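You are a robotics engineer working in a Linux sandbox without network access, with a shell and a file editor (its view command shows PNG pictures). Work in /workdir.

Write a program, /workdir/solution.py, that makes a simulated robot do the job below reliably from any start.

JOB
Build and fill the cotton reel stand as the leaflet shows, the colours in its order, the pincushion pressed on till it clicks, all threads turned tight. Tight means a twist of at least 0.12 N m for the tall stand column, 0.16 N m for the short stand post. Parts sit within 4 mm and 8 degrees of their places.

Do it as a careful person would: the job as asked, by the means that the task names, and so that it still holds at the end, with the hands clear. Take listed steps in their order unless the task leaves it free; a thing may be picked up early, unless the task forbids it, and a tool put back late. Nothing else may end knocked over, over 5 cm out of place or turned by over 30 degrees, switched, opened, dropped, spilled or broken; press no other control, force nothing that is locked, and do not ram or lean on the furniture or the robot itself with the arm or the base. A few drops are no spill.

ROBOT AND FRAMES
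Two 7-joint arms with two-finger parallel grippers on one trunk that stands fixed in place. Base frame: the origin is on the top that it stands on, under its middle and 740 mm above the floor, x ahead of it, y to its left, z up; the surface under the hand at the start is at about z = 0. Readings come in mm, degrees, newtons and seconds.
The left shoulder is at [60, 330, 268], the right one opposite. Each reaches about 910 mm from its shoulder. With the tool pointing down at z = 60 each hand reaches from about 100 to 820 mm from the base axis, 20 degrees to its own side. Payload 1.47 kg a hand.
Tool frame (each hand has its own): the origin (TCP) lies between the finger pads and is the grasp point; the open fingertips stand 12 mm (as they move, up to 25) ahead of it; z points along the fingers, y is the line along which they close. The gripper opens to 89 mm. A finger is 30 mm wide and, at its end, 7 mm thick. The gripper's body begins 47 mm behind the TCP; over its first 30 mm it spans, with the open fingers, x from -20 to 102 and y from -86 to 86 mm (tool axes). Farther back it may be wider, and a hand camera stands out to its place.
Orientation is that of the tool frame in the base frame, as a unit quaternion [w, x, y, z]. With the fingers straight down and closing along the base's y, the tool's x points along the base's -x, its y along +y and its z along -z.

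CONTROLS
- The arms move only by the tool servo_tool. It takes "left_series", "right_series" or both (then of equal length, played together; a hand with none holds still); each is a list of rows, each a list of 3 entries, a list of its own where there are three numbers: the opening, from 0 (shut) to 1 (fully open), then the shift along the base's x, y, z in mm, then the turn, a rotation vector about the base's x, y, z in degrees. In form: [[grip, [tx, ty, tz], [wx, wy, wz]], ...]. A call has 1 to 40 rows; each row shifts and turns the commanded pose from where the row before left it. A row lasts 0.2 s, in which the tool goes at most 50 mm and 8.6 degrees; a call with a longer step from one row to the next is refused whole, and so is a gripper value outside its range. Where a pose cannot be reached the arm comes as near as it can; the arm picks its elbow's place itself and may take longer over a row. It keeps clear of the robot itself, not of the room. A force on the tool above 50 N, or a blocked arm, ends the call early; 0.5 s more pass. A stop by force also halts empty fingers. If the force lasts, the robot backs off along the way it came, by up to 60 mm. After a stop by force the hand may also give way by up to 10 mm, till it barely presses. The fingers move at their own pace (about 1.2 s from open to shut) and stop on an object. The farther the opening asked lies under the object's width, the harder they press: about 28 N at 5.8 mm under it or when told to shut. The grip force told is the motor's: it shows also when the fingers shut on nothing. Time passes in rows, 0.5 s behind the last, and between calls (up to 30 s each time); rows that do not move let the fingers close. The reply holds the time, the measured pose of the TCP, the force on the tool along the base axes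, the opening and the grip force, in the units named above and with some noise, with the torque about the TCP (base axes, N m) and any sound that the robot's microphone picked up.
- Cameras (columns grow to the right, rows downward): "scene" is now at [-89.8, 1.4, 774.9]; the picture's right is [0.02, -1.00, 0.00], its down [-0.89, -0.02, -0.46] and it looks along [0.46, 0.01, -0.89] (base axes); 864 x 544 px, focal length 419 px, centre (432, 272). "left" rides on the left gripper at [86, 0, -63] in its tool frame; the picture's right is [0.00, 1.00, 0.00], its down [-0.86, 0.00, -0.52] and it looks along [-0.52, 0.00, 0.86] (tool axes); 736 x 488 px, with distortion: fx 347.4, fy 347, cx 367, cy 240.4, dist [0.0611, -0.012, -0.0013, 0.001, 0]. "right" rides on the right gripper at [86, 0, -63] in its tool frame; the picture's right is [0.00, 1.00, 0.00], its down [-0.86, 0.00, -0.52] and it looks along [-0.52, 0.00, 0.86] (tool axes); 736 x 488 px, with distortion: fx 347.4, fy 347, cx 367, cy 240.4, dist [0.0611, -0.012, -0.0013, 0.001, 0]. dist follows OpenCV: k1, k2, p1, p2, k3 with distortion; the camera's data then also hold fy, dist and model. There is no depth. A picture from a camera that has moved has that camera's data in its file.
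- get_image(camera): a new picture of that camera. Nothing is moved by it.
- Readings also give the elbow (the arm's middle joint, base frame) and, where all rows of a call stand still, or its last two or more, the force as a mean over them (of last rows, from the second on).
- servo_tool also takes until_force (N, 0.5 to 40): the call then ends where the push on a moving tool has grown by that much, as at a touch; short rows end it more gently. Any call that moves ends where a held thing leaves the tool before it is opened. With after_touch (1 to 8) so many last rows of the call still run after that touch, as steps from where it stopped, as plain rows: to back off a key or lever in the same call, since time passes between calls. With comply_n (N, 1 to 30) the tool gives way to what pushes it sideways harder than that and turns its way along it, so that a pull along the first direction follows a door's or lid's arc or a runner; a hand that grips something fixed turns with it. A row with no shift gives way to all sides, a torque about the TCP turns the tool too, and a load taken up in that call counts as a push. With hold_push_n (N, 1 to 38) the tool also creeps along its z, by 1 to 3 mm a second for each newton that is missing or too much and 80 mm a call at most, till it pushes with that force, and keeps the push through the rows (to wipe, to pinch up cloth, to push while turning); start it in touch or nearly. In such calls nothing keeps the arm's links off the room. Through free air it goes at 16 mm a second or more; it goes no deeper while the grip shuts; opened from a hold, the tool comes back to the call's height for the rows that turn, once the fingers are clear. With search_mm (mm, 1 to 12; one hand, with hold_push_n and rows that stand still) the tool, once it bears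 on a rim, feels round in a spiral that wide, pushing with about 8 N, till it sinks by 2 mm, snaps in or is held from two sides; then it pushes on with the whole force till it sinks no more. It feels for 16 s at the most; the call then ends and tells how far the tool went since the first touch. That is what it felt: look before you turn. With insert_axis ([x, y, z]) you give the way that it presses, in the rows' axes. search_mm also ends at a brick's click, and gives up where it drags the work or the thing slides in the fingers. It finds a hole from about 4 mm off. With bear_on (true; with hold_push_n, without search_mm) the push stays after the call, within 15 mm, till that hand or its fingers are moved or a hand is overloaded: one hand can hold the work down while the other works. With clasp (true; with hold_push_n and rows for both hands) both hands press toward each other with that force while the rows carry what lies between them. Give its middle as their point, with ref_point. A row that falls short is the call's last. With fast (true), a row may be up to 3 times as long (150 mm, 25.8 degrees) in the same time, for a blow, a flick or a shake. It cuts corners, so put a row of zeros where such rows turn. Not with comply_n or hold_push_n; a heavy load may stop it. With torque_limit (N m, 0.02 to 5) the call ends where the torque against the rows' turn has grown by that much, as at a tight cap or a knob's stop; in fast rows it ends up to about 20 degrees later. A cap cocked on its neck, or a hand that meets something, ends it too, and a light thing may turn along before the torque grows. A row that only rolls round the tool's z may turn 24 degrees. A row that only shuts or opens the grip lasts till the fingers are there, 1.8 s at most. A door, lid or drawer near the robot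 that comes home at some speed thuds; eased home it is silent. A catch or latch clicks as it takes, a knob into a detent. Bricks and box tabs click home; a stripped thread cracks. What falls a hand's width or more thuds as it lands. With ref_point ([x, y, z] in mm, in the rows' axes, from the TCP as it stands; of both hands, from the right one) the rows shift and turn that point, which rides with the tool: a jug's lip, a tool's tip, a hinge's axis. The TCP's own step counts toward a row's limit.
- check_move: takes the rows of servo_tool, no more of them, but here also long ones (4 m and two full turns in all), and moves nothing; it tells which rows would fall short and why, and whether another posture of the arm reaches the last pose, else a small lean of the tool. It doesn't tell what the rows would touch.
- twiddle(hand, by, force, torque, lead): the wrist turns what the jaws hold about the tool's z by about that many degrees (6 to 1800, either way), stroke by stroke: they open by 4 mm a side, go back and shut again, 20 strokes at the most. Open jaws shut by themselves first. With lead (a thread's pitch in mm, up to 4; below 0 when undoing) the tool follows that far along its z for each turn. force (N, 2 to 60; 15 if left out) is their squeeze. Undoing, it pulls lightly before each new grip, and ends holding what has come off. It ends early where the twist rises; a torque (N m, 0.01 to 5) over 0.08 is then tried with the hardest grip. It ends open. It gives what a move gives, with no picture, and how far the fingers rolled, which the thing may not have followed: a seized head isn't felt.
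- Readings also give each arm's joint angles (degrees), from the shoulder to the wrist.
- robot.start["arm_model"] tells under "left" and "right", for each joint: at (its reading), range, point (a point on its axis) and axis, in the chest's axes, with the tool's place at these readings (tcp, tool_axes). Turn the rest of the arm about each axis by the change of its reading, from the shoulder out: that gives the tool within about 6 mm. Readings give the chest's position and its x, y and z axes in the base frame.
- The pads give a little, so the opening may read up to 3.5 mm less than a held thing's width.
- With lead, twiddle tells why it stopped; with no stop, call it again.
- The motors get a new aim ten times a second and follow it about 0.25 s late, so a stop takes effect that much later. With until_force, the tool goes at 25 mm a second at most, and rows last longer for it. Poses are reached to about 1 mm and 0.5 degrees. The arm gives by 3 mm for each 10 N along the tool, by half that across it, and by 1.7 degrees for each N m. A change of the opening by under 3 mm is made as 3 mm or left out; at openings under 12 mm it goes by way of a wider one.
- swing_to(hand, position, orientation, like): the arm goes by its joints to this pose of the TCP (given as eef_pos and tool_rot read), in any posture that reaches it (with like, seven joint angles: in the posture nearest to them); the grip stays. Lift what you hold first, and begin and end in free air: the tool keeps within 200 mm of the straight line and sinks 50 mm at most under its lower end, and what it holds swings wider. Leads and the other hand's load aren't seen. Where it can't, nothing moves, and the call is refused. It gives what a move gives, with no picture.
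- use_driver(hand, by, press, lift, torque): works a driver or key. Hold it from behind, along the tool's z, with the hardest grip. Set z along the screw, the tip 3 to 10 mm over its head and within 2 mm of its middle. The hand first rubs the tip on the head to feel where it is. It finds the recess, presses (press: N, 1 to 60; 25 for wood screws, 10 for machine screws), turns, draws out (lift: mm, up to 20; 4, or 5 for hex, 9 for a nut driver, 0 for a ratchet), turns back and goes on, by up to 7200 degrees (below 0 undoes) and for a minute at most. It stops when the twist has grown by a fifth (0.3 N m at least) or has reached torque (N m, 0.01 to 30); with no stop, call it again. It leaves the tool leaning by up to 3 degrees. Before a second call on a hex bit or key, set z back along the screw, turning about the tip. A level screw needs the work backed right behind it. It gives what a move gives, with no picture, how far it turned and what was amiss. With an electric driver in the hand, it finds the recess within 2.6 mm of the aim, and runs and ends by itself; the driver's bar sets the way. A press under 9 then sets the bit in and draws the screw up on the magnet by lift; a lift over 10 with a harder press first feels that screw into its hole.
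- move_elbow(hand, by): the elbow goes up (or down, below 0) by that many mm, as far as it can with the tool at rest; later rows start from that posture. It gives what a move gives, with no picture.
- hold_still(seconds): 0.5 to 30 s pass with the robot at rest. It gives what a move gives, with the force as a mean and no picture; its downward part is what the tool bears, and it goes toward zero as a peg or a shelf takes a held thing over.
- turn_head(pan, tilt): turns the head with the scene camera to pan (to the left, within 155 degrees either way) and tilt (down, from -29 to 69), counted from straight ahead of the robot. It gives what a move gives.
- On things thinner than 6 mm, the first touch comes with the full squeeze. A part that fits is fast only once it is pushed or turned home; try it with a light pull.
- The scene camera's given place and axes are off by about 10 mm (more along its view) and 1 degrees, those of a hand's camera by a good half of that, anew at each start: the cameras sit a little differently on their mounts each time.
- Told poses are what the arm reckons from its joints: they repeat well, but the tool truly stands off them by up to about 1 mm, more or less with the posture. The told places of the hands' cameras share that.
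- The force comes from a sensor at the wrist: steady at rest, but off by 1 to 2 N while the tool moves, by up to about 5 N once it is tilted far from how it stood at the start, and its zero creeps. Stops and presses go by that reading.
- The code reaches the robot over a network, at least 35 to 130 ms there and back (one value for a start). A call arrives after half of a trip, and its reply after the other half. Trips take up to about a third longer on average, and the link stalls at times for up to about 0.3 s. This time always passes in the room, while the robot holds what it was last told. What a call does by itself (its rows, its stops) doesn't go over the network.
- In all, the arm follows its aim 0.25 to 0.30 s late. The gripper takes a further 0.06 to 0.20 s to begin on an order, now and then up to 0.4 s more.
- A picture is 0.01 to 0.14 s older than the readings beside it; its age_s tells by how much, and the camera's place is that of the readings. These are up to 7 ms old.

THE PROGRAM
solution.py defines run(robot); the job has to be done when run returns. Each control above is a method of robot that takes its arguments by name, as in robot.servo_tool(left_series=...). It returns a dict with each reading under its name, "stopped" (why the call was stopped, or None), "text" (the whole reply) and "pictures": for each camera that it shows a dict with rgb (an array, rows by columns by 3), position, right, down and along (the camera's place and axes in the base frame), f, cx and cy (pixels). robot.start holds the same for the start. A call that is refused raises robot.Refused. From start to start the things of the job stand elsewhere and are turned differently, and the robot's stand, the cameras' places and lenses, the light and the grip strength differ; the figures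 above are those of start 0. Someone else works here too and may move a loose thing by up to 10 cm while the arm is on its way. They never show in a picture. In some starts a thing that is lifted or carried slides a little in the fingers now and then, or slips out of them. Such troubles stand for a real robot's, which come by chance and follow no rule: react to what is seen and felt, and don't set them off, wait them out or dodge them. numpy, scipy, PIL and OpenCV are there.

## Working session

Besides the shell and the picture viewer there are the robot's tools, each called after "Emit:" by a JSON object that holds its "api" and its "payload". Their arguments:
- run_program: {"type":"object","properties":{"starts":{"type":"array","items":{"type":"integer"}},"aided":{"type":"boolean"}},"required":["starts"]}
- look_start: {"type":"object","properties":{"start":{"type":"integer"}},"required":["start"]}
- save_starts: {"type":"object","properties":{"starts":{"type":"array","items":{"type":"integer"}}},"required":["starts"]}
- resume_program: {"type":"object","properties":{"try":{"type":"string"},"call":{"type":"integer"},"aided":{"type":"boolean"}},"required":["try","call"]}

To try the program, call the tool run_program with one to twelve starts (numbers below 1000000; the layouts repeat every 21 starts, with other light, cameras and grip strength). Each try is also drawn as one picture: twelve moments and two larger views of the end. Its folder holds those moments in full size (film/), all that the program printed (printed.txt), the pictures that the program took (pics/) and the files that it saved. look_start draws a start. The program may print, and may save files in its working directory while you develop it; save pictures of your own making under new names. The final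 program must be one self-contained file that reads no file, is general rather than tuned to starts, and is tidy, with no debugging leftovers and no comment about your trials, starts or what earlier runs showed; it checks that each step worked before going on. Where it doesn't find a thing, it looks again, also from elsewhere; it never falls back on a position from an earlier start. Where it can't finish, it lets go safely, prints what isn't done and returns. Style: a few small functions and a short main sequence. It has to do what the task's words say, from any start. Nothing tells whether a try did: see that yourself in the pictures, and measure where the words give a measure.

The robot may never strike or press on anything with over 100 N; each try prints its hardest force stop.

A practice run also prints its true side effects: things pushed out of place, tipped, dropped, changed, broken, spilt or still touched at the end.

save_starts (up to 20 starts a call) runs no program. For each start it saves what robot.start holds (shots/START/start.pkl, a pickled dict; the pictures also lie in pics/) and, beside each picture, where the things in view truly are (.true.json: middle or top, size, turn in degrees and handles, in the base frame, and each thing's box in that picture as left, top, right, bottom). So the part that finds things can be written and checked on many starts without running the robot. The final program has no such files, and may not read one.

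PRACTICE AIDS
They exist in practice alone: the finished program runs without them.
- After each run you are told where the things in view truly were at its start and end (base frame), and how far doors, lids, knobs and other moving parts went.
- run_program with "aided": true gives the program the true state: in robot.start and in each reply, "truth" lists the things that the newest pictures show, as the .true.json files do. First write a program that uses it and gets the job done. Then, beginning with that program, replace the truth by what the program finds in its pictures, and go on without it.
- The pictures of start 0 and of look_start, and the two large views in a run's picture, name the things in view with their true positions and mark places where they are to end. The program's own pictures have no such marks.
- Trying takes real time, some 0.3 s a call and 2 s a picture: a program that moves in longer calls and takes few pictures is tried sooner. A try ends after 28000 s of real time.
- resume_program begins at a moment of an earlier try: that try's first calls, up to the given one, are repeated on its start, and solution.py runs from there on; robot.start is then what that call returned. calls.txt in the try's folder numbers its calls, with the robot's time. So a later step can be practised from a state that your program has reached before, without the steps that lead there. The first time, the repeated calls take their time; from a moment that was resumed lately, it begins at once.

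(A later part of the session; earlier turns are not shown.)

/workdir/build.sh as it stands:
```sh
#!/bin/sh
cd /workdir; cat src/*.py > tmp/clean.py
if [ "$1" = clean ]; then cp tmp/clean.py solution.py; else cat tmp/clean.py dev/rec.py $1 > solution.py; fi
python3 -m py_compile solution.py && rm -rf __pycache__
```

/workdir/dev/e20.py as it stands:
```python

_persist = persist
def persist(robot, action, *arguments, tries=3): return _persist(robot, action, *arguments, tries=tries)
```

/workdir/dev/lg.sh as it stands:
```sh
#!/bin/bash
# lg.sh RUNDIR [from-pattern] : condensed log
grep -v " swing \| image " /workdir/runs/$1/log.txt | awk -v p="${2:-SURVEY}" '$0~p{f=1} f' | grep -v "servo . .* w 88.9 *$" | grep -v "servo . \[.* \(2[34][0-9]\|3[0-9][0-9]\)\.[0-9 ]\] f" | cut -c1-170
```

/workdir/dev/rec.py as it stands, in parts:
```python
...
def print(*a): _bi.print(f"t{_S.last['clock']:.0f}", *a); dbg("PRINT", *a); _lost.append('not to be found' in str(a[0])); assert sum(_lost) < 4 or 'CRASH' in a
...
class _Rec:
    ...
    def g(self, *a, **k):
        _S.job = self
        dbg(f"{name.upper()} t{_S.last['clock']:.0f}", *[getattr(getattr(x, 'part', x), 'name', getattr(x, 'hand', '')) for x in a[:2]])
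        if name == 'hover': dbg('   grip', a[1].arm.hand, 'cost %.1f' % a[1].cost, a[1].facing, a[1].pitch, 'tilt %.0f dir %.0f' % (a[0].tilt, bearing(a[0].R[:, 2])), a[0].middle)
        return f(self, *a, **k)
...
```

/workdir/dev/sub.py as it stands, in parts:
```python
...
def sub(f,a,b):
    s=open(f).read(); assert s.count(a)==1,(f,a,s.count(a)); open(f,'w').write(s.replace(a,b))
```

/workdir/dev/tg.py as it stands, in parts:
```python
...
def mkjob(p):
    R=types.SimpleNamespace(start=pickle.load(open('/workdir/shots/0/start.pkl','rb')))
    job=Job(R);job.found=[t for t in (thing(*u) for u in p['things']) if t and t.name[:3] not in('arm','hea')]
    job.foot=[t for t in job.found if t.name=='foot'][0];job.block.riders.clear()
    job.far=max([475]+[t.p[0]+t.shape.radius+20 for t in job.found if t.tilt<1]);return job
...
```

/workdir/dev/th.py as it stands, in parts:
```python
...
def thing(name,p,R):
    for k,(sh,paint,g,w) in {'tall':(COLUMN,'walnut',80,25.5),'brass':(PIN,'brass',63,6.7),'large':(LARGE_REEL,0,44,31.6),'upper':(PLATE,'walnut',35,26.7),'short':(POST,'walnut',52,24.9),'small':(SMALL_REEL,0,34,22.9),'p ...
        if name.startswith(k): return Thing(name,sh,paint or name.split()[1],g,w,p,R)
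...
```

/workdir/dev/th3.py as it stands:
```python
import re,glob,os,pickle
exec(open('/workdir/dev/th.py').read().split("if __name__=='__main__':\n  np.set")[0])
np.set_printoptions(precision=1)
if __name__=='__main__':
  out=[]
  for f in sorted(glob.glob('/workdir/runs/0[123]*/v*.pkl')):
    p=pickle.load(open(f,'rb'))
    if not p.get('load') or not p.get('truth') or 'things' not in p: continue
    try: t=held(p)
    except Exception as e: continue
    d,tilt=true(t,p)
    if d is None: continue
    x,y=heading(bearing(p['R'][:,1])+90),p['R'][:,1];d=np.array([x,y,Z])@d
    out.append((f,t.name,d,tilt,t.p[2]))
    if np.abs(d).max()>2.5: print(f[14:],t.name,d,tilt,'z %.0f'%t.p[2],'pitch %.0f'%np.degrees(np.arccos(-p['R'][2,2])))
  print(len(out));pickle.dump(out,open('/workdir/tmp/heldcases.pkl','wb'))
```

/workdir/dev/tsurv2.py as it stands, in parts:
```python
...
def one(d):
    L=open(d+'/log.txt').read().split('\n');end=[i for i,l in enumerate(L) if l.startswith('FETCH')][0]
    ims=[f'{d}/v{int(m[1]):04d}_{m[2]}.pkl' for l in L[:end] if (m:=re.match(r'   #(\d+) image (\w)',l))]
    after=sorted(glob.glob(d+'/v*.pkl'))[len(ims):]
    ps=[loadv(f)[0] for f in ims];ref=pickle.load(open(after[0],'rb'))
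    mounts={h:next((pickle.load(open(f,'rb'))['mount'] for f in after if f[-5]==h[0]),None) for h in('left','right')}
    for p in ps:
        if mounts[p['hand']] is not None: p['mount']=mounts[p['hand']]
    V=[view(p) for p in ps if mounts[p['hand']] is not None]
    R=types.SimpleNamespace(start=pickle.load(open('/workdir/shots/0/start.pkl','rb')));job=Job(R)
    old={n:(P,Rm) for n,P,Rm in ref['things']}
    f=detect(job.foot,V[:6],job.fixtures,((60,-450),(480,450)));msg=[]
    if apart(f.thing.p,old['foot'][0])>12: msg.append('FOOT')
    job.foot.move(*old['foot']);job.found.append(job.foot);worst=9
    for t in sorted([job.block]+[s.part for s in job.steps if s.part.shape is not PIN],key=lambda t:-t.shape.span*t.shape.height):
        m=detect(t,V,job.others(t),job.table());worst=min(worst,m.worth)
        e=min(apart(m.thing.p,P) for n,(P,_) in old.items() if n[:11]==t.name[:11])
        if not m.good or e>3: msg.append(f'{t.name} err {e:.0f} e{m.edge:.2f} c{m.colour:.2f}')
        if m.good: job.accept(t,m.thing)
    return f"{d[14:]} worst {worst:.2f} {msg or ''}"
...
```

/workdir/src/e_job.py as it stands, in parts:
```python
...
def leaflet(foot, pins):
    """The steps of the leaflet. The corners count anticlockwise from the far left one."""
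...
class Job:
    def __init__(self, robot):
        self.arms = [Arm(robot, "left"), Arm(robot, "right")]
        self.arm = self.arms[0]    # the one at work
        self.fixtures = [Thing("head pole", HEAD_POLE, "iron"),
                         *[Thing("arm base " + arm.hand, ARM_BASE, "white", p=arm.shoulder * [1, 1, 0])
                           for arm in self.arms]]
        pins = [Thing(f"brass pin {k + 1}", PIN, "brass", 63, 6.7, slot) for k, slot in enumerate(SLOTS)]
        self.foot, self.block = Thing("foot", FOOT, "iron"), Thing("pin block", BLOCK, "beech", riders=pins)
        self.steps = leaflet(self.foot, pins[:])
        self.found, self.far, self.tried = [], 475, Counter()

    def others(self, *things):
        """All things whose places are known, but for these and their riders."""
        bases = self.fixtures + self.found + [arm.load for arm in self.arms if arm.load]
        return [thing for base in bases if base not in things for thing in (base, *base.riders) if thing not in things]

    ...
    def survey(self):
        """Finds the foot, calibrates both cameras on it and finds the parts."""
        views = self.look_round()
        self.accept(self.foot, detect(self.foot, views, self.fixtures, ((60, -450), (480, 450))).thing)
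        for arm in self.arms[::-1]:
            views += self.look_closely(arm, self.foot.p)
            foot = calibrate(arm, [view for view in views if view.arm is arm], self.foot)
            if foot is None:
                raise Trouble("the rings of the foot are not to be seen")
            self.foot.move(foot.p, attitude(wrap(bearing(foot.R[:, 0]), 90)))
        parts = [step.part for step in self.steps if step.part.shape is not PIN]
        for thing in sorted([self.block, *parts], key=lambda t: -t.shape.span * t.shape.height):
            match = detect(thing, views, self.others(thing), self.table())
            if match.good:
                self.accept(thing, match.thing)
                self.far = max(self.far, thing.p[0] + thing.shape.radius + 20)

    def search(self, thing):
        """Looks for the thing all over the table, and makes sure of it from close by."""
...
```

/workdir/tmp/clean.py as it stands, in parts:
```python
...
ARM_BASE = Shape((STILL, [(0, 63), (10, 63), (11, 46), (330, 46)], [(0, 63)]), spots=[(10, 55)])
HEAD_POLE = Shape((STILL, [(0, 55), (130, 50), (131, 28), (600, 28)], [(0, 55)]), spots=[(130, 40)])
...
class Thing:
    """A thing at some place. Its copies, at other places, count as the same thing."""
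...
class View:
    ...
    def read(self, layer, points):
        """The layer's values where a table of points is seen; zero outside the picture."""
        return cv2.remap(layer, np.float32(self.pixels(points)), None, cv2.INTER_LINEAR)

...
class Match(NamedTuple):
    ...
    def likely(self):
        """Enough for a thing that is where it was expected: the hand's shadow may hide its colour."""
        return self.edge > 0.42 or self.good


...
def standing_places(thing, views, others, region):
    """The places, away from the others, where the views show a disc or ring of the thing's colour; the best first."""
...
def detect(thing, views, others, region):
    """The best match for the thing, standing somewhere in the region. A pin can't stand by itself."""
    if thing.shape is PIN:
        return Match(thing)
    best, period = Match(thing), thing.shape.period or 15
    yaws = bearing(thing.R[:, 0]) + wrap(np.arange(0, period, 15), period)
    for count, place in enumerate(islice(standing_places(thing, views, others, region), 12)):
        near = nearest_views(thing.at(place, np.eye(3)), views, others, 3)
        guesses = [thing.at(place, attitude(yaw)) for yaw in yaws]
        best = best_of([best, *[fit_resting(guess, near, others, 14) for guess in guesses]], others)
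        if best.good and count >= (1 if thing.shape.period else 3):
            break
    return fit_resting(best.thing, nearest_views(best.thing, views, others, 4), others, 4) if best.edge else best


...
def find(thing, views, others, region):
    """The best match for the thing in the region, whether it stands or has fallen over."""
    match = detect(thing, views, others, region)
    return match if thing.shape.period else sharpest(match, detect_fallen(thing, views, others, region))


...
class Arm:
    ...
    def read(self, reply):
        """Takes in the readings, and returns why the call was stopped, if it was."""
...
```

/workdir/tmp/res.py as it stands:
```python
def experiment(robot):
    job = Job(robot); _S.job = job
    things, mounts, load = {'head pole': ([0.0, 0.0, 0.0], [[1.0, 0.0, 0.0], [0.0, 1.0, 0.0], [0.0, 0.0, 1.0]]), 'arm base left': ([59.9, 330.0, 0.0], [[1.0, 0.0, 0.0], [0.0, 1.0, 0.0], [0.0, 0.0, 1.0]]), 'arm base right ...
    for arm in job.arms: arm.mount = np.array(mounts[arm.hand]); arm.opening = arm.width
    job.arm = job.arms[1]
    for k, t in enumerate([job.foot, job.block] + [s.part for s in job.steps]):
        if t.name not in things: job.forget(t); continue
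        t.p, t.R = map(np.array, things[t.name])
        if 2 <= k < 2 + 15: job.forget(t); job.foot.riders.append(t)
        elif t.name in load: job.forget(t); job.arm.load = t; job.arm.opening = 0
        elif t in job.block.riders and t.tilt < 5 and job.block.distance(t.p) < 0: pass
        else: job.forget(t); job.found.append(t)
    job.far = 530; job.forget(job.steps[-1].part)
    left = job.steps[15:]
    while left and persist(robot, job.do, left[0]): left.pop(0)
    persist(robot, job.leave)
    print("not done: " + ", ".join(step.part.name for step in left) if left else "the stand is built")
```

```bash
cd /workdir && cat > tmp/ed.py <<'E'
exec(open('/workdir/dev/sub.py').read())
sub(B,'''        """Enough for a thing that is where it was expected: the hand's shadow may hide its colour."""
        return self.edge > 0.42 or self.good
''','''        """Enough for a thing that is where it was expected: its colour may be in shadow or out of sight."""
        return self.edge > 0.31 or self.good
''')
sub(B,'''    for count, place in enumerate(islice(standing_places(thing, views, others, region), 12)):
''','''    for count, place in enumerate([thing.p * [1, 1, 0], *islice(standing_places(thing, views, others, region), 12)]):
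''')
sub(B,"count >= (1 if thing.shape.period else 3)","count >= (2 if thing.shape.period else 4)")
sub(B,'''"""The best match for the thing, standing somewhere in the region. A pin can't stand by itself."""''','''"""The best match for the thing, standing where it was or elsewhere in the region. A pin can't stand by itself."""''')
sub(J,'''        self.fixtures = [Thing("head pole", HEAD_POLE, "iron"),
                         *[Thing("arm base " + arm.hand, ARM_BASE, "white", p=arm.shoulder * [1, 1, 0])
                           for arm in self.arms]]
''','')
sub(J,'''        self.steps = leaflet(self.foot, pins[:])
''','''        self.fixtures = [self.foot, Thing("head pole", HEAD_POLE, "iron"),
                         *[Thing("arm base " + arm.hand, ARM_BASE, "white", p=arm.shoulder * [1, 1, 0])
                           for arm in self.arms]]
        self.steps = leaflet(self.foot, pins[:])
''')
sub(J,"detect(self.foot, views, self.fixtures, ((60, -450), (480, 450)))","detect(self.foot, views, self.others(self.foot), ((60, -450), (480, 450)))")
E
python3 tmp/ed.py; awk 'length>120{print FILENAME": "FNR}' src/*.py; grep -n "self.found" src/e_job.py; python3 - <<'E'
import re,glob
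out=[]
for f in sorted(glob.glob('/workdir/runs/0[3-5]*/log.txt')):
    s=open(f).read();k=s.find('right pincushion',s.find('AIM t',s.find('pincushion pincushion')));m=re.search(r'AIM t\d+ \w+ pincushion(.*?)PRESS',s,re.S)
    if not m: continue
    ws=re.findall(r' w (\d+\.\d)',m[1])[:-1];z=re.findall(r'servo . \[.*? (\S+) *\] f.*touch',m[1]);g=re.findall(r'grip \w+ cost \S+ \d+ (\S+) tilt',s[:m.start()])
    out.append(f"{f[14:17]}_{f.split('start')[1].split('/')[0]} p{g[-1] if g else ''} {ws[0]}>{ws[-1]} z{z[0] if z else ''}")
print(' | '.join(out))
E
```

```text
50:        self.found, self.far, self.tried = [], 475, Counter()
54:        bases = self.fixtures + self.found + [arm.load for arm in self.arms if arm.load]
60:            self.found.append(thing)
63:        for group in (self.found, self.block.riders, self.foot.riders):
232:        loose = [step.part for step in self.steps if step.part in self.found and step.part is not part]
242:        if holder not in self.found:
033_39 p0 42.0>42.0 z | 033_44 p0 42.0>42.0 z | 033_46 p0 42.3>42.3 z | 033_51 p15 42.1>42.1 z | 033_52 p0 42.3>42.3 z | 033_56 p0 42.5>42.5 z | 033_58 p0 42.3>42.3 z | 040_23 p0 42.0>42.0 z219.6 | 040_39 p0 42.0>42.0 z220.4 | 040_58 p0 42.3>42.3 z220.3 | 041_51 p15 42.1>42.1 z215.3 | 042_59 p30 41.9>41.9 z217.3 | 042_60 p0 42.2>42.2 z213.3 | 042_61 p0 42.3>42.3 z213. | 042_63 p0 41.9>41.9 z213. | 042_64 p0 42.3>42.3 z217.6 | 042_65 p0 41.9>41.9 z214.7 | 042_66 p0 42.0>42.0 z212.3 | 042_67 p0 42.3>42.3 z212.5 | 044_68 p0 42.4>42.4 z212.5 | 044_69 p0 42.5>42.5 z212.3 | 044_71 p0 42.4>42.4 z | 044_72 p15 42.5>42.5 z216.5 | 044_73 p0 42.6>42.6 z211.7 | 044_74 p0 42.0>42.0 z212.9 | 044_75 p15 42.3>42.3 z215.5 | 045_70 p0 42.0>42.0 z213.1 | 047_76 p0 42.0>42.0 z212.7 | 047_77 p0 42.5>42.5 z213. | 047_78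 p0 42.0>42.0 z212.2 | 047_80 p30 42.4>42.4 z218. | 047_81 p0 42.0>42.0 z212.7 | 047_82 p0 42.5>42.5 z212.6 | 047_84 p0 41.9>41.9 z212.5 | 053_100 p0 42.3>42.3 z216.8 | 053_85 p0 42.5>42.5 z212.7 | 053_86 p0 42.0>42.0 z212.5 | 053_87 p0 41.9>41.9 z212.5 | 053_88 p0 42.4>42.4 z213. | 053_89 p0 42.5>42.5 z212. | 053_90 p0 42.4>42.4 z212.8 | 053_91 p0 42.0>42.0 z212.6 | 056_97 p0 42.0>41.6 z212.1
```

```bash
cd /workdir && sed -i 's/        else: job.forget(t); job.found.append(t)/        elif k: job.forget(t); job.found.append(t)/' dev/mkresume.py tmp/res.py && sed -i "s/;job.block.riders.clear()/;job.block.riders.clear();job.fixtures[0]=job.foot;job.found.remove(job.foot)/" dev/tg.py && sed -i "s/detect(job.foot,V\[:6\],job.fixtures,/detect(job.foot,V[:6],job.others(job.foot),/; s/;job.found.append(job.foot);worst/;worst/" dev/tsurv2.py && ./build.sh tmp/res.py; python3 - <<'E'
import cv2,numpy as np
out=[]
for s in range(200,240):
    r=[]
    for h in 'left','right':
        im=cv2.imread(f'/workdir/shots/{s}/pics/000_{h}.png');L=np.log(cv2.GaussianBlur(im.astype('f4'),(0,0),2)+12)[:300]
        b=L.mean(2);g=(np.abs(L[...,2]-L[...,1])<.15)&(np.abs(L[...,1]-L[...,0])<.25)&(b>np.median(b)-.8)&(b<np.median(b)+.5)
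        r.append((np.diff(np.percentile(b[g],[15,85]))[0],np.median(im[:300])))
    out.append((round(float(np.mean([x[0] for x in r])),2),int(np.mean([x[1] for x in r])),s))
print(sorted(out)[::-1])
t=[]
for _,_,s in sorted(out)[::-1][:16]:
    im=cv2.resize(cv2.imread(f'/workdir/shots/{s}/pics/000_left.png'),None,fx=.5,fy=.5,interpolation=cv2.INTER_AREA);cv2.putText(im,str(s),(3,16),0,.6,(0,255,255),2);t.append(im)
cv2.imwrite('/workdir/tmp/m.png',np.vstack([np.hstack(t[i:i+4]) for i in range(0,16,4)]))
E
```

```text
[(0.31, 130, 205), (0.31, 128, 234), (0.31, 113, 226), (0.29, 157, 231), (0.26, 184, 225), (0.26, 155, 215), (0.26, 150, 222), (0.26, 147, 220), (0.25, 164, 236), (0.25, 160, 223), (0.25, 139, 235), (0.24, 178, 218), (0.24, 161, 203), (0.23, 156, 238), (0.23, 132, 217), (0.23, 131, 233), (0.22, 160, 229), (0.22, 160, 211), (0.22, 157, 204), (0.22, 156, 200), (0.22, 139, 219), (0.22, 137, 201), (0.21, 124, 213), (0.2, 169, 230), (0.2, 118, 232), (0.19, 158, 227), (0.19, 152, 239), (0.19, 147, 224), (0.19, 147, 209), (0.18, 147, 210), (0.17, 181, 221), (0.17, 151, 202), (0.17, 126, 208), (0.16, 159, 214), (0.16, 154, 228), (0.15, 158, 237), (0.15, 155, 206), (0.15, 145, 207), (0.13, 176, 212), (0.12, 144, 216)]
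```

Emit:
{"api": "resume_program", "payload": {"try": "runs/055_start97", "call": 610, "aided": true}}

```text
start 97: the program ran to its end; ended at 1409 s after 177 calls; force stops 0; side effects: none; picture: runs/060_start97/film.png
truly, at the start (base frame, mm): iron stand foot middle [280.0, -31.0, 16.0], turned -94.0 degrees; brass reel pin middle [346.0, 276.0, 37.0], turned 93.0 degrees; brass reel pin middle [348.0, 242.0, 37.0], turned 93.0 degrees; brass reel pin middle [350.0, 208.0, 37.0], turned 93.0 degrees; brass reel pin middle [352.0, 174.0, 37.0], turned 93.0 degrees; large cotton reel middle [271.0, 317.0, 21.0], turned 53.0 degrees; large cotton reel middle [128.0, 188.0, 21.0], turned -94.0 degrees; large cotton reel middle [109.0, -31.0, 21.0], turned -64.0 degrees; large cotton reel middle [228.0, 154.0, 21.0], turned -71.0 degrees; upper tier plate middle [447.0, -5.0, 21.0], turned 66.0 degrees; small cotton reel middle [168.0, 137.0, 14.0], turned 31.0 degrees; small cotton reel middle [413.0, -369.0, 14.0], turned -72.0 degrees; small cotton reel middle [378.0, -251.0, 14.0], turned 165.0 degrees; short stand post middle [289.0, -299.0, 31.0], turned -36.0 degrees; pincushion middle [287.0, -225.0, 18.0], turned -103.0 degrees; pin block middle [349.0, 225.0, 11.0], turned -87.0 degrees
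truly, at the end (base frame, mm): iron stand foot middle [280.0, -32.0, 16.0], turned -94.0 degrees; brass reel pin middle [328.0, 11.0, 38.0], turned 58.0 degrees; large cotton reel middle [322.0, -79.0, 41.0], turned -19.0 degrees; large cotton reel middle [329.0, 10.0, 41.0], turned -44.0 degrees; large cotton reel middle [238.0, 16.0, 41.0], turned -157.0 degrees; large cotton reel middle [232.0, -73.0, 41.0], turned -75.0 degrees; upper tier plate middle [280.0, -31.0, 126.0], turned 88.0 degrees; small cotton reel middle [257.0, -8.0, 127.0], turned 69.0 degrees; small cotton reel middle [255.0, -54.0, 127.0], turned -17.0 degrees; small cotton reel middle [303.0, -55.0, 127.0], turned -105.0 degrees; tall stand column middle [280.0, -32.0, 81.0], turned 85.0 degrees; short stand post middle [280.0, -32.0, 162.0], turned -34.0 degrees; pincushion middle [280.0, -32.0, 202.0], turned -51.0 degrees
t1409 the stand is built
```

View /workdir/tmp/m.png

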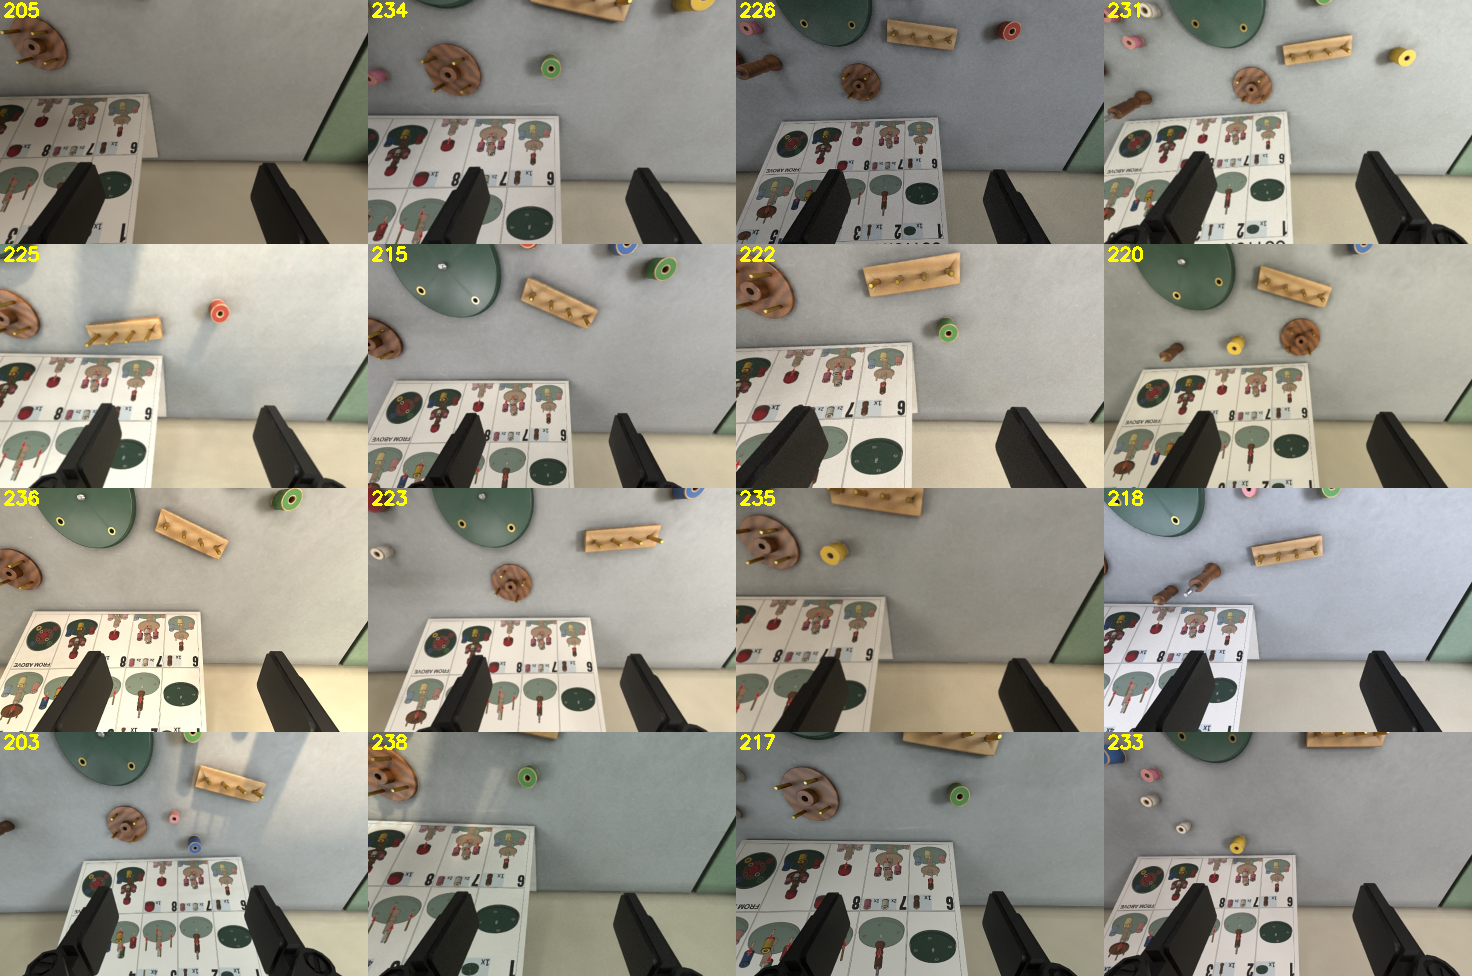

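```bash
cd /workdir && rm -rf tmp/src_060 && cp -r src tmp/src_060 && ./build.sh dev/e20.py; dev/lg.sh 060_start97 "HOVER" | cut -c1-130 | head -40
```

```text
HOVER t1356 pincushion pincushion
   grip right cost 15.6 180 -30 tilt 90 dir 66 [ 463.9 -280.    20.8]
   #142 t1358 servo r [ 471.1 -263.6  129.8] f [ 1.8  0.4 -1.4] tz -0.13 w 55.6    
   fit pincushion 2+1 d [-0.8 -0.3  0. ] [ 0.  0. -1.] e0.34 c0.11 true-est [0.6 1.4 0.2] tilt 89 ddir 1
   #145 t1360 servo r [ 464.3 -277.2   69.7] f [ 2.   0.6 -1.9] tz -0.15 w 55.6    
   fit pincushion 2+1 d [ 0.3 -0.2  0. ] [0.  0.  0.8] e0.31 c0.16 true-est [0.5 1.5 0.2] tilt 89 ddir -0
   #148 t1363 servo r [ 460.7 -285.8   42.7] f [ 2.3  0.3 -1.8] tz -0.18 w 55.6 5    
   #149 t1365 servo r [ 461.7 -285.9   29.9] f [ 2.   0.5 -1.5] tz -0.15 w 55.6 3    
   #150 t1367 servo r [ 461.6 -285.5   29.4] f [ 1.9  0.1 -1.8] tz -0.16 w 42.0    
   #151 t1368 servo r [ 462.1 -285.8   60.1] f [ 2.1  0.1 -2. ] tz -0.18 w 42.0    
AIM t1368 right pincushion
   #152 t1370 servo r [ 461.7 -285.2  299.3] f [ 2.3  0.4 -1.8] tz -0.18 w 42.0    
   #155 t1376 servo r [286.3 -25.  264.9] f [ 1.5  0.5 -2.8] tz -0.13 w 42.0    
   held pincushion [0.8 0.1 0. ] [0. 0. 0.] e0.42 true-est [-0.6  0.8  1.1] tilt 1 
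   fit foot 2+1 d [ 0.  -0.5  0. ] [0. 0. 4.] e0.49 c0.00 true-est [ 0.2 -0.2  6. ] tilt 0 dyaw -5.0
   fit short stand post 2+0 d [-0.  0.  0.] [0. 0. 0.] e0.48 c0.61 true-est [ 0.  -0.4  0. ] tilt 0
INSERT t1377 right pincushion
   #158 t1378 servo r [285.2 -26.1 220. ] f [ 1.6  0.9 -2.3] tz -0.10 w 42.0    
   #159 t1379 servo r [285.4 -26.2 210. ] f [ 1.3  0.8 -2.6] tz -0.07 w 42.0 7    
   #160 t1382 servo r [286.  -25.7 196.6] f [ 1.2  1.  -0.7] tz -0.04 w 42.0 7 stopped in row 9 (right hand): touch   
   held pincushion [-0.3  0.1  0. ] [0. 0. 0.] e0.32 true-est [-0.1  0.3  1.2] tilt 1 
   fit foot 2+1 d [ 0.4 -0.7  0. ] [ 0.   0.  -2.6] e0.37 c0.00 true-est [-0.2  0.5  6. ] tilt 0 dyaw -2.4
   #163 t1385 servo r [285.8 -26.6 196.3] f [ 1.1  0.8 -2.4] tz -0.06 w 50.8    
PRESS t1385 right pincushion
   #164 t1387 servo r [279.8 -32.5 212.2] f [ 3.2  0.1 -0.9] tz -0.02 w 50.8    
   #165 t1389 servo r [279.9 -31.7 212.4] f [ 3.1  0.1 -1. ] tz -0.02 w 42.4    
   #166 t1391 servo r [280.2 -31.3 210.9] f [ 3.1 -0.3 -0.6] tz -0.01 w 42.4 26 stopped in row 9 (right hand): touch snap  
   #167 t1393 servo r [279.9 -32.3 211. ] f [ 3.1  0.2 -1.3] tz -0.02 w 51.2    
SEEN_IN_PLACE t1393 right pincushion
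   #169 t1395 servo r [279.6 -32.3 295.7] f [ 2.7  0.5 -0.7] tz -0.02 w 51.2    
   fit foot 2+1 d [0.3 1.  0. ] [ 0.   0.  -1.5] e0.41 c0.54 true-est [-0.5 -0.6  6. ] tilt 0 dyaw -0.9
   fit pincushion 2+0 d [-0.2  0.1  0. ] [0. 0. 0.] e0.44 c0.70 true-est [-0.5 -0.8  0. ] tilt 0
   fit foot 2+1 d [-0.2  0.1  0. ] [ 0.   0.  -0.1] e0.40 c0.76 true-est [-0.3 -0.7  6. ] tilt 0 dyaw -0.7
   fit pincushion 2+0 d [-0.2  0.2  0. ] [0. 0. 0.] e0.43 c0.70 true-est [-0.3 -1.   0. ] tilt 0
PRINT the stand is built
wall 394.21523880958557 cpu 101.102423466
```

Emit:
{"api": "run_program", "payload": {"starts": [104,225,203,238,226], "aided": true}}

```text
start 104: the program ran to its end; ended at 676 s after 283 calls; force stops 0; side effects: reel column is still touched; picture: runs/061_start104/film.png
truly, at the start (base frame, mm): iron stand foot middle [278.0, -20.0, 16.0], turned -90.0 degrees; brass reel pin middle [454.0, 231.0, 37.0], turned 70.0 degrees; brass reel pin middle [443.0, 199.0, 37.0], turned 70.0 degrees; brass reel pin middle [431.0, 167.0, 37.0], turned 70.0 degrees; brass reel pin middle [420.0, 135.0, 37.0], turned 70.0 degrees; large cotton reel middle [311.0, 155.0, 21.0], turned 38.0 degrees; large cotton reel middle [109.0, 46.0, 21.0], turned 67.0 degrees; upper tier plate middle [437.0, 2.0, 21.0], turned -83.0 degrees; small cotton reel middle [396.0, -270.0, 14.0], turned -21.0 degrees; small cotton reel middle [99.0, -98.0, 14.0], turned -130.0 degrees; small cotton reel middle [168.0, -231.0, 14.0], turned -48.0 degrees; small cotton reel middle [472.0, -370.0, 14.0], turned 122.0 degrees; tall stand column middle [464.0, -153.0, 61.0], turned -67.0 degrees; short stand post middle [322.0, -143.0, 31.0], turned -115.0 degrees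; reel stand leaflet middle [625.0, -54.0, 133.0], turned -86.0 degrees; pin block middle [437.0, 183.0, 11.0], turned -110.0 degrees
truly, at the end (base frame, mm): iron stand foot middle [278.0, -20.0, 16.0], turned -90.0 degrees; brass reel pin middle [454.0, 231.0, 37.0], turned 70.0 degrees; brass reel pin middle [443.0, 199.0, 37.0], turned 70.0 degrees; brass reel pin middle [431.0, 167.0, 37.0], turned 70.0 degrees; brass reel pin middle [420.0, 135.0, 37.0], turned 70.0 degrees; large cotton reel middle [311.0, 155.0, 21.0], turned 38.0 degrees; large cotton reel middle [109.0, 46.0, 21.0], turned 67.0 degrees; upper tier plate middle [437.0, 2.0, 21.0], turned -83.0 degrees; small cotton reel middle [396.0, -270.0, 14.0], turned -21.0 degrees; small cotton reel middle [99.0, -98.0, 14.0], turned -130.0 degrees; small cotton reel middle [168.0, -231.0, 14.0], turned -48.0 degrees; small cotton reel middle [472.0, -370.0, 14.0], turned 122.0 degrees; tall stand column middle [-126.0, -733.0, 267.0], turned 110.0 degrees; short stand post middle [322.0, -143.0, 31.0], turned -115.0 degrees
t162 the tall stand column slipped out of the fingers
t383 the tall stand column is not to be found
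t638 the tall stand column is not to be found
t676 not done: tall stand column, brass pin 1, brass pin 2, brass pin 3, brass pin 4, large yellow reel, large red reel, large green reel, large blue reel, upper tier plate, short stand post, small white reel 1, small white reel 2, small pink reel 1, small pink reel 2, pincushion

start 225: the program ran to its end; ended at 669 s after 331 calls; force stops 0; side effects: none; picture: runs/061_start225/film.png
truly, at the start (base frame, mm): iron stand foot middle [287.0, 39.0, 16.0], turned 176.0 degrees; brass reel pin middle [482.0, 274.0, 37.0], turned 96.0 degrees; brass reel pin middle [486.0, 240.0, 37.0], turned 96.0 degrees; brass reel pin middle [489.0, 206.0, 37.0], turned 96.0 degrees; brass reel pin middle [493.0, 172.0, 37.0], turned 96.0 degrees; large cotton reel middle [7.0, 228.0, 21.0], turned -101.0 degrees; large cotton reel middle [285.0, 220.0, 21.0], turned 104.0 degrees; large cotton reel middle [444.0, 398.0, 21.0], turned -57.0 degrees; large cotton reel middle [196.0, 299.0, 21.0], turned 118.0 degrees; upper tier plate middle [465.0, 11.0, 21.0], turned 96.0 degrees; small cotton reel middle [99.0, -37.0, 14.0], turned -155.0 degrees; tall stand column middle [481.0, -98.0, 61.0], turned -73.0 degrees; short stand post middle [337.0, -205.0, 31.0], turned -34.0 degrees; pin block middle [487.0, 223.0, 11.0], turned -84.0 degrees; reel stand leaflet middle [642.0, 80.0, 133.0], turned -90.0 degrees
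truly, at the end (base frame, mm): iron stand foot middle [287.0, 39.0, 16.0], turned 175.0 degrees; brass reel pin middle [246.0, 88.0, 38.0], turned 99.0 degrees; brass reel pin middle [238.0, -3.0, 38.0], turned 55.0 degrees; brass reel pin middle [328.0, -10.0, 38.0], turned 146.0 degrees; large cotton reel middle [7.0, 228.0, 21.0], turned -101.0 degrees; large cotton reel middle [285.0, 220.0, 21.0], turned 104.0 degrees; large cotton reel middle [366.0, 300.0, 21.0], turned -90.0 degrees; large cotton reel middle [239.0, -3.0, 41.0], turned 68.0 degrees; upper tier plate middle [465.0, 11.0, 21.0], turned 96.0 degrees; small cotton reel middle [99.0, -37.0, 14.0], turned -155.0 degrees; small cotton reel middle [254.0, -109.0, 14.0], turned -9.0 degrees; small cotton reel middle [146.0, 42.0, 14.0], turned -123.0 degrees; small cotton reel middle [229.0, 233.0, 14.0], turned -43.0 degrees; tall stand column middle [287.0, 39.0, 81.0], turned -78.0 degrees; short stand post middle [337.0, -205.0, 31.0], turned -34.0 degrees
t563 the large red reel does not go in
t596 the large red reel does not go in
t628 the large red reel does not go in
t669 not done: large red reel, large green reel, large blue reel, upper tier plate, short stand post, small white reel 1, small white reel 2, small pink reel 1, small pink reel 2, pincushion

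start 203: the program ran to its end; ended at 1087 s after 596 calls; force stops 0; side effects: none; picture: runs/061_start203/film.png
truly, at the start (base frame, mm): iron stand foot middle [270.0, -30.0, 16.0], turned -93.0 degrees; brass reel pin middle [366.0, 259.0, 37.0], turned 76.0 degrees; brass reel pin middle [357.0, 226.0, 37.0], turned 76.0 degrees; brass reel pin middle [349.0, 193.0, 37.0], turned 76.0 degrees; brass reel pin middle [341.0, 160.0, 37.0], turned 76.0 degrees; large cotton reel middle [488.0, 141.0, 21.0], turned 103.0 degrees; large cotton reel middle [265.0, 129.0, 21.0], turned -110.0 degrees; large cotton reel middle [167.0, 233.0, 21.0], turned 80.0 degrees; upper tier plate middle [445.0, -21.0, 21.0], turned 168.0 degrees; small cotton reel middle [421.0, 93.0, 14.0], turned 170.0 degrees; small cotton reel middle [106.0, -216.0, 14.0], turned 57.0 degrees; short stand post middle [450.0, -295.0, 31.0], turned 81.0 degrees; pincushion middle [340.0, -298.0, 18.0], turned 139.0 degrees; pin block middle [353.0, 209.0, 11.0], turned -104.0 degrees; reel stand leaflet middle [639.0, 60.0, 133.0], turned -88.0 degrees
truly, at the end (base frame, mm): iron stand foot middle [270.0, -30.0, 16.0], turned -93.0 degrees; brass reel pin middle [312.0, -77.0, 38.0], turned 12.0 degrees; brass reel pin middle [222.0, -72.0, 38.0], turned 56.0 degrees; brass reel pin middle [318.0, 13.0, 38.0], turned 71.0 degrees; large cotton reel middle [313.0, -77.0, 41.0], turned -123.0 degrees; large cotton reel middle [319.0, 14.0, 41.0], turned -174.0 degrees; large cotton reel middle [227.0, 19.0, 41.0], turned 57.0 degrees; large cotton reel middle [222.0, -71.0, 41.0], turned 40.0 degrees; upper tier plate middle [270.0, -29.0, 126.0], turned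 178.0 degrees; small cotton reel middle [292.0, -54.0, 127.0], turned 166.0 degrees; small cotton reel middle [294.0, -6.0, 127.0], turned -24.0 degrees; small cotton reel middle [247.0, -4.0, 127.0], turned 41.0 degrees; small cotton reel middle [245.0, -52.0, 127.0], turned -155.0 degrees; tall stand column middle [270.0, -30.0, 81.0], turned 123.0 degrees; short stand post middle [270.0, -30.0, 162.0], turned 57.0 degrees
t1036 the pincushion was not where it had been
t1087 the stand is built

start 238: the program ran to its end; ended at 989 s after 580 calls; force stops 0; side effects: none; picture: runs/061_start238/film.png
truly, at the start (base frame, mm): iron stand foot middle [241.0, 34.0, 16.0], turned -91.0 degrees; brass reel pin middle [326.0, 287.0, 37.0], turned 81.0 degrees; brass reel pin middle [321.0, 253.0, 37.0], turned 81.0 degrees; brass reel pin middle [316.0, 220.0, 37.0], turned 81.0 degrees; brass reel pin middle [311.0, 186.0, 37.0], turned 81.0 degrees; large cotton reel middle [403.0, 254.0, 21.0], turned 91.0 degrees; large cotton reel middle [211.0, 267.0, 21.0], turned 174.0 degrees; upper tier plate middle [410.0, -3.0, 21.0], turned -80.0 degrees; small cotton reel middle [361.0, -231.0, 14.0], turned 95.0 degrees; small cotton reel middle [443.0, -151.0, 14.0], turned 156.0 degrees; small cotton reel middle [363.0, -345.0, 14.0], turned 111.0 degrees; small cotton reel middle [378.0, -113.0, 14.0], turned -44.0 degrees; tall stand column middle [120.0, -143.0, 61.0], turned -112.0 degrees; short stand post middle [93.0, 7.0, 31.0], turned 84.0 degrees; pin block middle [319.0, 236.0, 11.0], turned -99.0 degrees; reel stand leaflet middle [596.0, 46.0, 133.0], turned -91.0 degrees
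truly, at the end (base frame, mm): iron stand foot middle [240.0, 34.0, 16.0], turned -91.0 degrees; brass reel pin middle [284.0, -12.0, 38.0], turned 14.0 degrees; brass reel pin middle [194.0, -11.0, 38.0], turned 60.0 degrees; brass reel pin middle [196.0, 80.0, 38.0], turned 91.0 degrees; large cotton reel middle [284.0, -12.0, 41.0], turned -146.0 degrees; large cotton reel middle [287.0, 78.0, 41.0], turned 29.0 degrees; large cotton reel middle [197.0, 80.0, 41.0], turned 74.0 degrees; large cotton reel middle [194.0, -10.0, 41.0], turned 113.0 degrees; upper tier plate middle [240.0, 34.0, 126.0], turned -90.0 degrees; small cotton reel middle [217.0, 59.0, 127.0], turned -147.0 degrees; small cotton reel middle [264.0, 59.0, 127.0], turned 47.0 degrees; small cotton reel middle [216.0, 12.0, 127.0], turned -106.0 degrees; tall stand column middle [240.0, 34.0, 81.0], turned -114.0 degrees; short stand post middle [240.0, 34.0, 162.0], turned 48.0 degrees; pincushion middle [240.0, 34.0, 202.0], turned 15.0 degrees
t989 the stand is built

start 226: the program ran to its end; ended at 1088 s after 603 calls; force stops 0; side effects: none; picture: runs/061_start226/film.png
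truly, at the start (base frame, mm): iron stand foot middle [228.0, 130.0, 16.0], turned -90.0 degrees; brass reel pin middle [296.0, 363.0, 37.0], turned 83.0 degrees; brass reel pin middle [292.0, 329.0, 37.0], turned 83.0 degrees; brass reel pin middle [289.0, 295.0, 37.0], turned 83.0 degrees; brass reel pin middle [285.0, 261.0, 37.0], turned 83.0 degrees; large cotton reel middle [213.0, 286.0, 21.0], turned -87.0 degrees; large cotton reel middle [283.0, 481.0, 21.0], turned 17.0 degrees; large cotton reel middle [106.0, 425.0, 21.0], turned 168.0 degrees; upper tier plate middle [395.0, 167.0, 21.0], turned 180.0 degrees; small cotton reel middle [410.0, -187.0, 14.0], turned -75.0 degrees; small cotton reel middle [64.0, 49.0, 14.0], turned 178.0 degrees; small cotton reel middle [284.0, -21.0, 14.0], turned 27.0 degrees; tall stand column middle [352.0, -19.0, 61.0], turned 103.0 degrees; pincushion middle [343.0, -99.0, 18.0], turned -25.0 degrees; reel stand leaflet middle [594.0, 152.0, 133.0], turned -88.0 degrees; pin block middle [291.0, 312.0, 11.0], turned -97.0 degrees
truly, at the end (base frame, mm): iron stand foot middle [228.0, 130.0, 16.0], turned -90.0 degrees; brass reel pin middle [273.0, 175.0, 38.0], turned 31.0 degrees; brass reel pin middle [182.0, 85.0, 38.0], turned 59.0 degrees; brass reel pin middle [273.0, 85.0, 38.0], turned 92.0 degrees; large cotton reel middle [274.0, 84.0, 41.0], turned -95.0 degrees; large cotton reel middle [272.0, 175.0, 41.0], turned -73.0 degrees; large cotton reel middle [184.0, 176.0, 41.0], turned -164.0 degrees; large cotton reel middle [183.0, 86.0, 41.0], turned 46.0 degrees; upper tier plate middle [228.0, 130.0, 126.0], turned -175.0 degrees; small cotton reel middle [253.0, 110.0, 127.0], turned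 -43.0 degrees; small cotton reel middle [249.0, 155.0, 127.0], turned 162.0 degrees; small cotton reel middle [204.0, 152.0, 127.0], turned 87.0 degrees; small cotton reel middle [207.0, 106.0, 127.0], turned 165.0 degrees; tall stand column middle [228.0, 130.0, 81.0], turned 103.0 degrees; short stand post middle [228.0, 130.0, 162.0], turned -130.0 degrees; pincushion middle [228.0, 130.0, 202.0], turned -11.0 degrees
t1088 the stand is built
```

```bash
cd /workdir && grep -A22 "HOVER.*column" runs/061_start104/log.txt | cut -c1-150 | head -40; dev/lg.sh 061_start225 "FETCH.*large red" | head -44 | cut -c1-150; grep "fit brass pin 2" runs/061_start225/log.txt
```

```text
HOVER t149 tall stand column tall stand column
   grip right cost 1.5 60 0 tilt 0 dir 0 [ 464.6 -153.7   61. ]
   #80 t151 servo r [ 465.2 -153.9  175.4] f [0.6 0.5 0.3] tz -0.01 w 39.6    
   #82 image right
   fit tall stand column 2+0 d [ 0.8 -0.   0. ] [0. 0. 0.] e0.49 c0.53 true-est [-1.4  0.7  0. ] tilt 0
   #83 t153 servo r [ 465.6 -153.6  154.1] f [ 0.5  0.2 -0.2] tz 0.00 w 39.6    
   #85 image right
   fit tall stand column 2+0 d [-0.2  0.   0. ] [0. 0. 0.] e0.47 c0.56 true-est [-1.2  0.7  0. ] tilt 0
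   #86 t158 servo r [ 465.1 -153.8   88.1] f [0.  0.4 0.2] tz 0.00 w 39.6 5    
   #87 t159 servo r [ 465.3 -153.9   79.8] f [0.4 0.6 0.2] tz 0.00 w 39.6 5    
   #88 t161 servo r [ 465.3 -153.8   79.9] f [0.5 0.6 0.4] tz 0.00 w 25.5    
   #89 t162 servo r [ 464.9 -154.1  110.4] f [0.4 0.  0.5] tz 0.01 w 8.8 stopped in row 4 (right hand): the held thing left the tool   
PRINT the tall stand column slipped out of the fingers
FETCH t162 tall stand column tall stand column
SEARCH t162 tall stand column
   #90 t164 servo r [ 464.5 -154.5  299.7] f [ 0.5  0.3 -0.8] tz -0.01 w 8.8    
   #91 t166 swing r [ 337.9 -617.2  299.8] f [-0.1  0.5 -0.6] tz 0.00 w 8.8    [-27 -16 -16 121  -5  74   4]
   #92 t169 swing r [-128.6 -738.7  330.2] f [ 0.3  0.4 -0.5] tz 0.01 w 8.8    [-92  -6 -21 106  -2  80   2]
   #93 t172 swing l [278.9 664.7 300.6] f [-0.3 -0.3 -0.1] tz -0.02 w 88.9    [-28 -30 -24 135 -15  58  12]
   #94 t174 swing l [459.3 318.1 299.9] f [ 0.3 -0.2 -0.3] tz 0.00 w 88.9    [ 28 -29 -22 135 -14  58  12]
   #95 t177 swing l [265.5 -24.7 330.2] f [ 0.4 -0.7 -0.7] tz -0.01 w 88.9    [ 77 -26 -14 129  -8  62   7]
   #97 image left
   #98 t180 swing l [460.6 244.  329.7] f [ 0.5 -0.3 -0.3] tz -0.01 w 88.9    [ 33 -27 -17 129 -10  62   8]
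FETCH t514 large red reel large red reel
   #266 t518 servo l [241.5  -8.3 299.9] f [ 0.1  0.4 -0.9] tz 0.02 w 41.2    
HOVER t520 large red reel large red reel
   grip left cost 1.6 30 0 tilt 0 dir 0 [445.7 397.   21. ]
   #269 t521 servo l [446.5 396.5 139.4] f [ 0.3  0.3 -0.1] tz 0.00 w 46.0    
   fit large red reel 2+0 d [-0.3  1.   0. ] [0. 0. 0.] e0.60 c0.83 true-est [-1.3 -0.   0. ] tilt 0
   #272 t524 servo l [444.8 399.2  78.5] f [ 0.1  0.4 -0.2] tz -0.02 w 46.0    
   fit large red reel 2+0 d [-0.3  0.5  0. ] [0. 0. 0.] e0.63 c0.80 true-est [-1.1 -0.5  0. ] tilt 0
   #275 t527 servo l [445.4 398.5  51.3] f [ 0.2  0.3 -0.3] tz 0.00 w 46.0 5    
   #276 t528 servo l [444.7 398.3  44.3] f [ 0.   0.4 -0.1] tz 0.00 w 46.0 5    
   #277 t530 servo l [444.8 398.3  44.3] f [0.1 0.3 0.1] tz 0.00 w 31.9    
   #278 t531 servo l [444.4 398.2  74.4] f [ 0.1  0.2 -0.6] tz 0.00 w 31.9    
AIM t531 left large red reel
   #279 t533 servo l [444.5 397.7 299.7] f [ 0.   0.2 -0.4] tz -0.01 w 31.9    
   #282 t537 servo l [246.1  86.1 158.4] f [ 0.2  0.3 -0.5] tz 0.01 w 31.9    
   held large red reel [ 0.2  0.2 -0. ] [0. 0. 0.] e0.63 true-est [-0.3  1.1 -0.2] tilt 0 
   fit foot 2+1 d [ 0.6 -0.1  0. ] [0.  0.  0.1] e0.48 c0.66 true-est [-0.2  1.5  6. ] tilt 0 dyaw -0.1
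   fit brass pin 2 0+2 d [0. 0. 0.] [ 0.4 -0.2  0. ] e0.57 c0.15 true-est [-0.7  4.   0.1] tilt 0
INSERT t538 left large red reel
   #285 t540 servo l [246.9  81.6 127.7] f [ 0.   0.3 -0.4] tz 0.01 w 31.9    
   #286 t541 servo l [247.2  81.8 118.3] f [ 0.2  0.2 -0.5] tz 0.00 w 31.9 7    
   #287 t543 servo l [247.9  81.2 114. ] f [0.1 0.3 0.6] tz 0.00 w 31.9 7 stopped in row 5 (left hand): touch   
   held large red reel [ 0.1 -0.  -0. ] [0. 0. 0.] e0.62 true-est [-0.1  1.   0.3] tilt 0 
   fit foot 2+1 d [-0.   0.2  0. ] [0.  0.  0.1] e0.46 c0.58 true-est [-0.2  1.4  6. ] tilt 0 dyaw -0.2
   #290 t562 servo l [250.2  80.2 113.5] f [0.3 0.2 7.2] tz 0.00 w 31.9 8 4 [0, 0, -1]    
   held large red reel [-0.5  2.2 -0.7] [ 3.7  0.6 -0. ] e0.64 true-est [-0.3  0.3  0.5] tilt 4 SLID
   fit foot 2+1 d [0.1 0.2 0. ] [ 0.  0. -0.] e0.47 c0.59 true-est [-0.3  1.2  6. ] tilt 0 dyaw -0.1
PRINT the large red reel does not go in
AIM t563 left large red reel
   #293 t566 servo l [248.4  81.7 295.9] f [ 0.3  0.2 -0.5] tz 0.01 w 31.9    
   #296 t570 servo l [246.5  86.2 160.6] f [ 0.1  0.3 -0.4] tz -0.01 w 31.9    
   held large red reel [ 0.1 -0.2 -0. ] [0. 0. 0.] e0.65 true-est [ 0.2 -0.2  1.5] tilt 1 
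   fit foot 2+1 d [-0.2 -0.4  0. ] [0.  0.  0.1] e0.49 c0.71 true-est [-0.2  1.6  6. ] tilt 0 dyaw -0.2
   fit brass pin 2 0+2 d [0. 0. 0.] [ 0.3 -0.2  0. ] e0.56 c0.09 true-est [-0.5  3.4  0.1] tilt 0
INSERT t571 left large red reel
   #299 t572 servo l [246.3  81.9 129. ] f [-0.2  0.3 -0.4] tz 0.00 w 31.9    
   #300 t574 servo l [247.1  82.2 118.3] f [ 0.2  0.4 -0.4] tz -0.02 w 31.9 7    
   #301 t576 servo l [247.   82.2 114. ] f [0.1 0.5 1. ] tz -0.01 w 31.9 7 stopped in row 6 (left hand): touch   
   held large red reel [-0.1  0.1 -0. ] [0. 0. 0.] e0.64 true-est [-0.5 -0.3  1. ] tilt 1 
   fit foot 2+1 d [0.3 0.4 0. ] [0. 0. 0.] e0.44 c0.69 true-est [-0.5  1.2  6. ] tilt 0 dyaw -0.2
   #304 t595 servo l [248.4  82.2 113.3] f [ 0.1 -0.2  7.1] tz -0.01 w 31.9 8 4 [0, 0, -1]    
   held large red reel [-0.3  1.7  0.1] [3.8 0.8 0. ] e0.63 true-est [-0.9 -0.4  0.7] tilt 4 SLID
   fit foot 2+1 d [-0. -0.  0.] [ 0.   0.  -0.1] e0.45 c0.68 true-est [-0.4  1.3  6. ] tilt 0 dyaw -0.2
PRINT the large red reel does not go in
   fit brass pin 2 2+0 d [0.2 0.1 0. ] [0. 0. 0.] e0.60 c0.22 true-est [-0.2  0.5  0. ] tilt 0
   fit brass pin 2 2+0 d [-0.1 -0.   0. ] [0. 0. 0.] e0.60 c0.20 true-est [-0.1  0.7  0. ] tilt 0
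   fit brass pin 2 0+2 d [0. 0. 0.] [4.  1.5 0. ] e0.56 c0.06 true-est [-0.6  4.   0.1] tilt 0
   fit brass pin 2 0+2 d [0. 0. 0.] [ 0.4 -0.2  0. ] e0.57 c0.15 true-est [-0.7  4.   0.1] tilt 0
   fit brass pin 2 0+2 d [0. 0. 0.] [ 0.3 -0.2  0. ] e0.56 c0.09 true-est [-0.5  3.4  0.1] tilt 0
   fit brass pin 2 0+2 d [0. 0. 0.] [-0.2 -0.6 -0. ] e0.53 c0.22 true-est [-0.8  3.2  0.1] tilt 0
```

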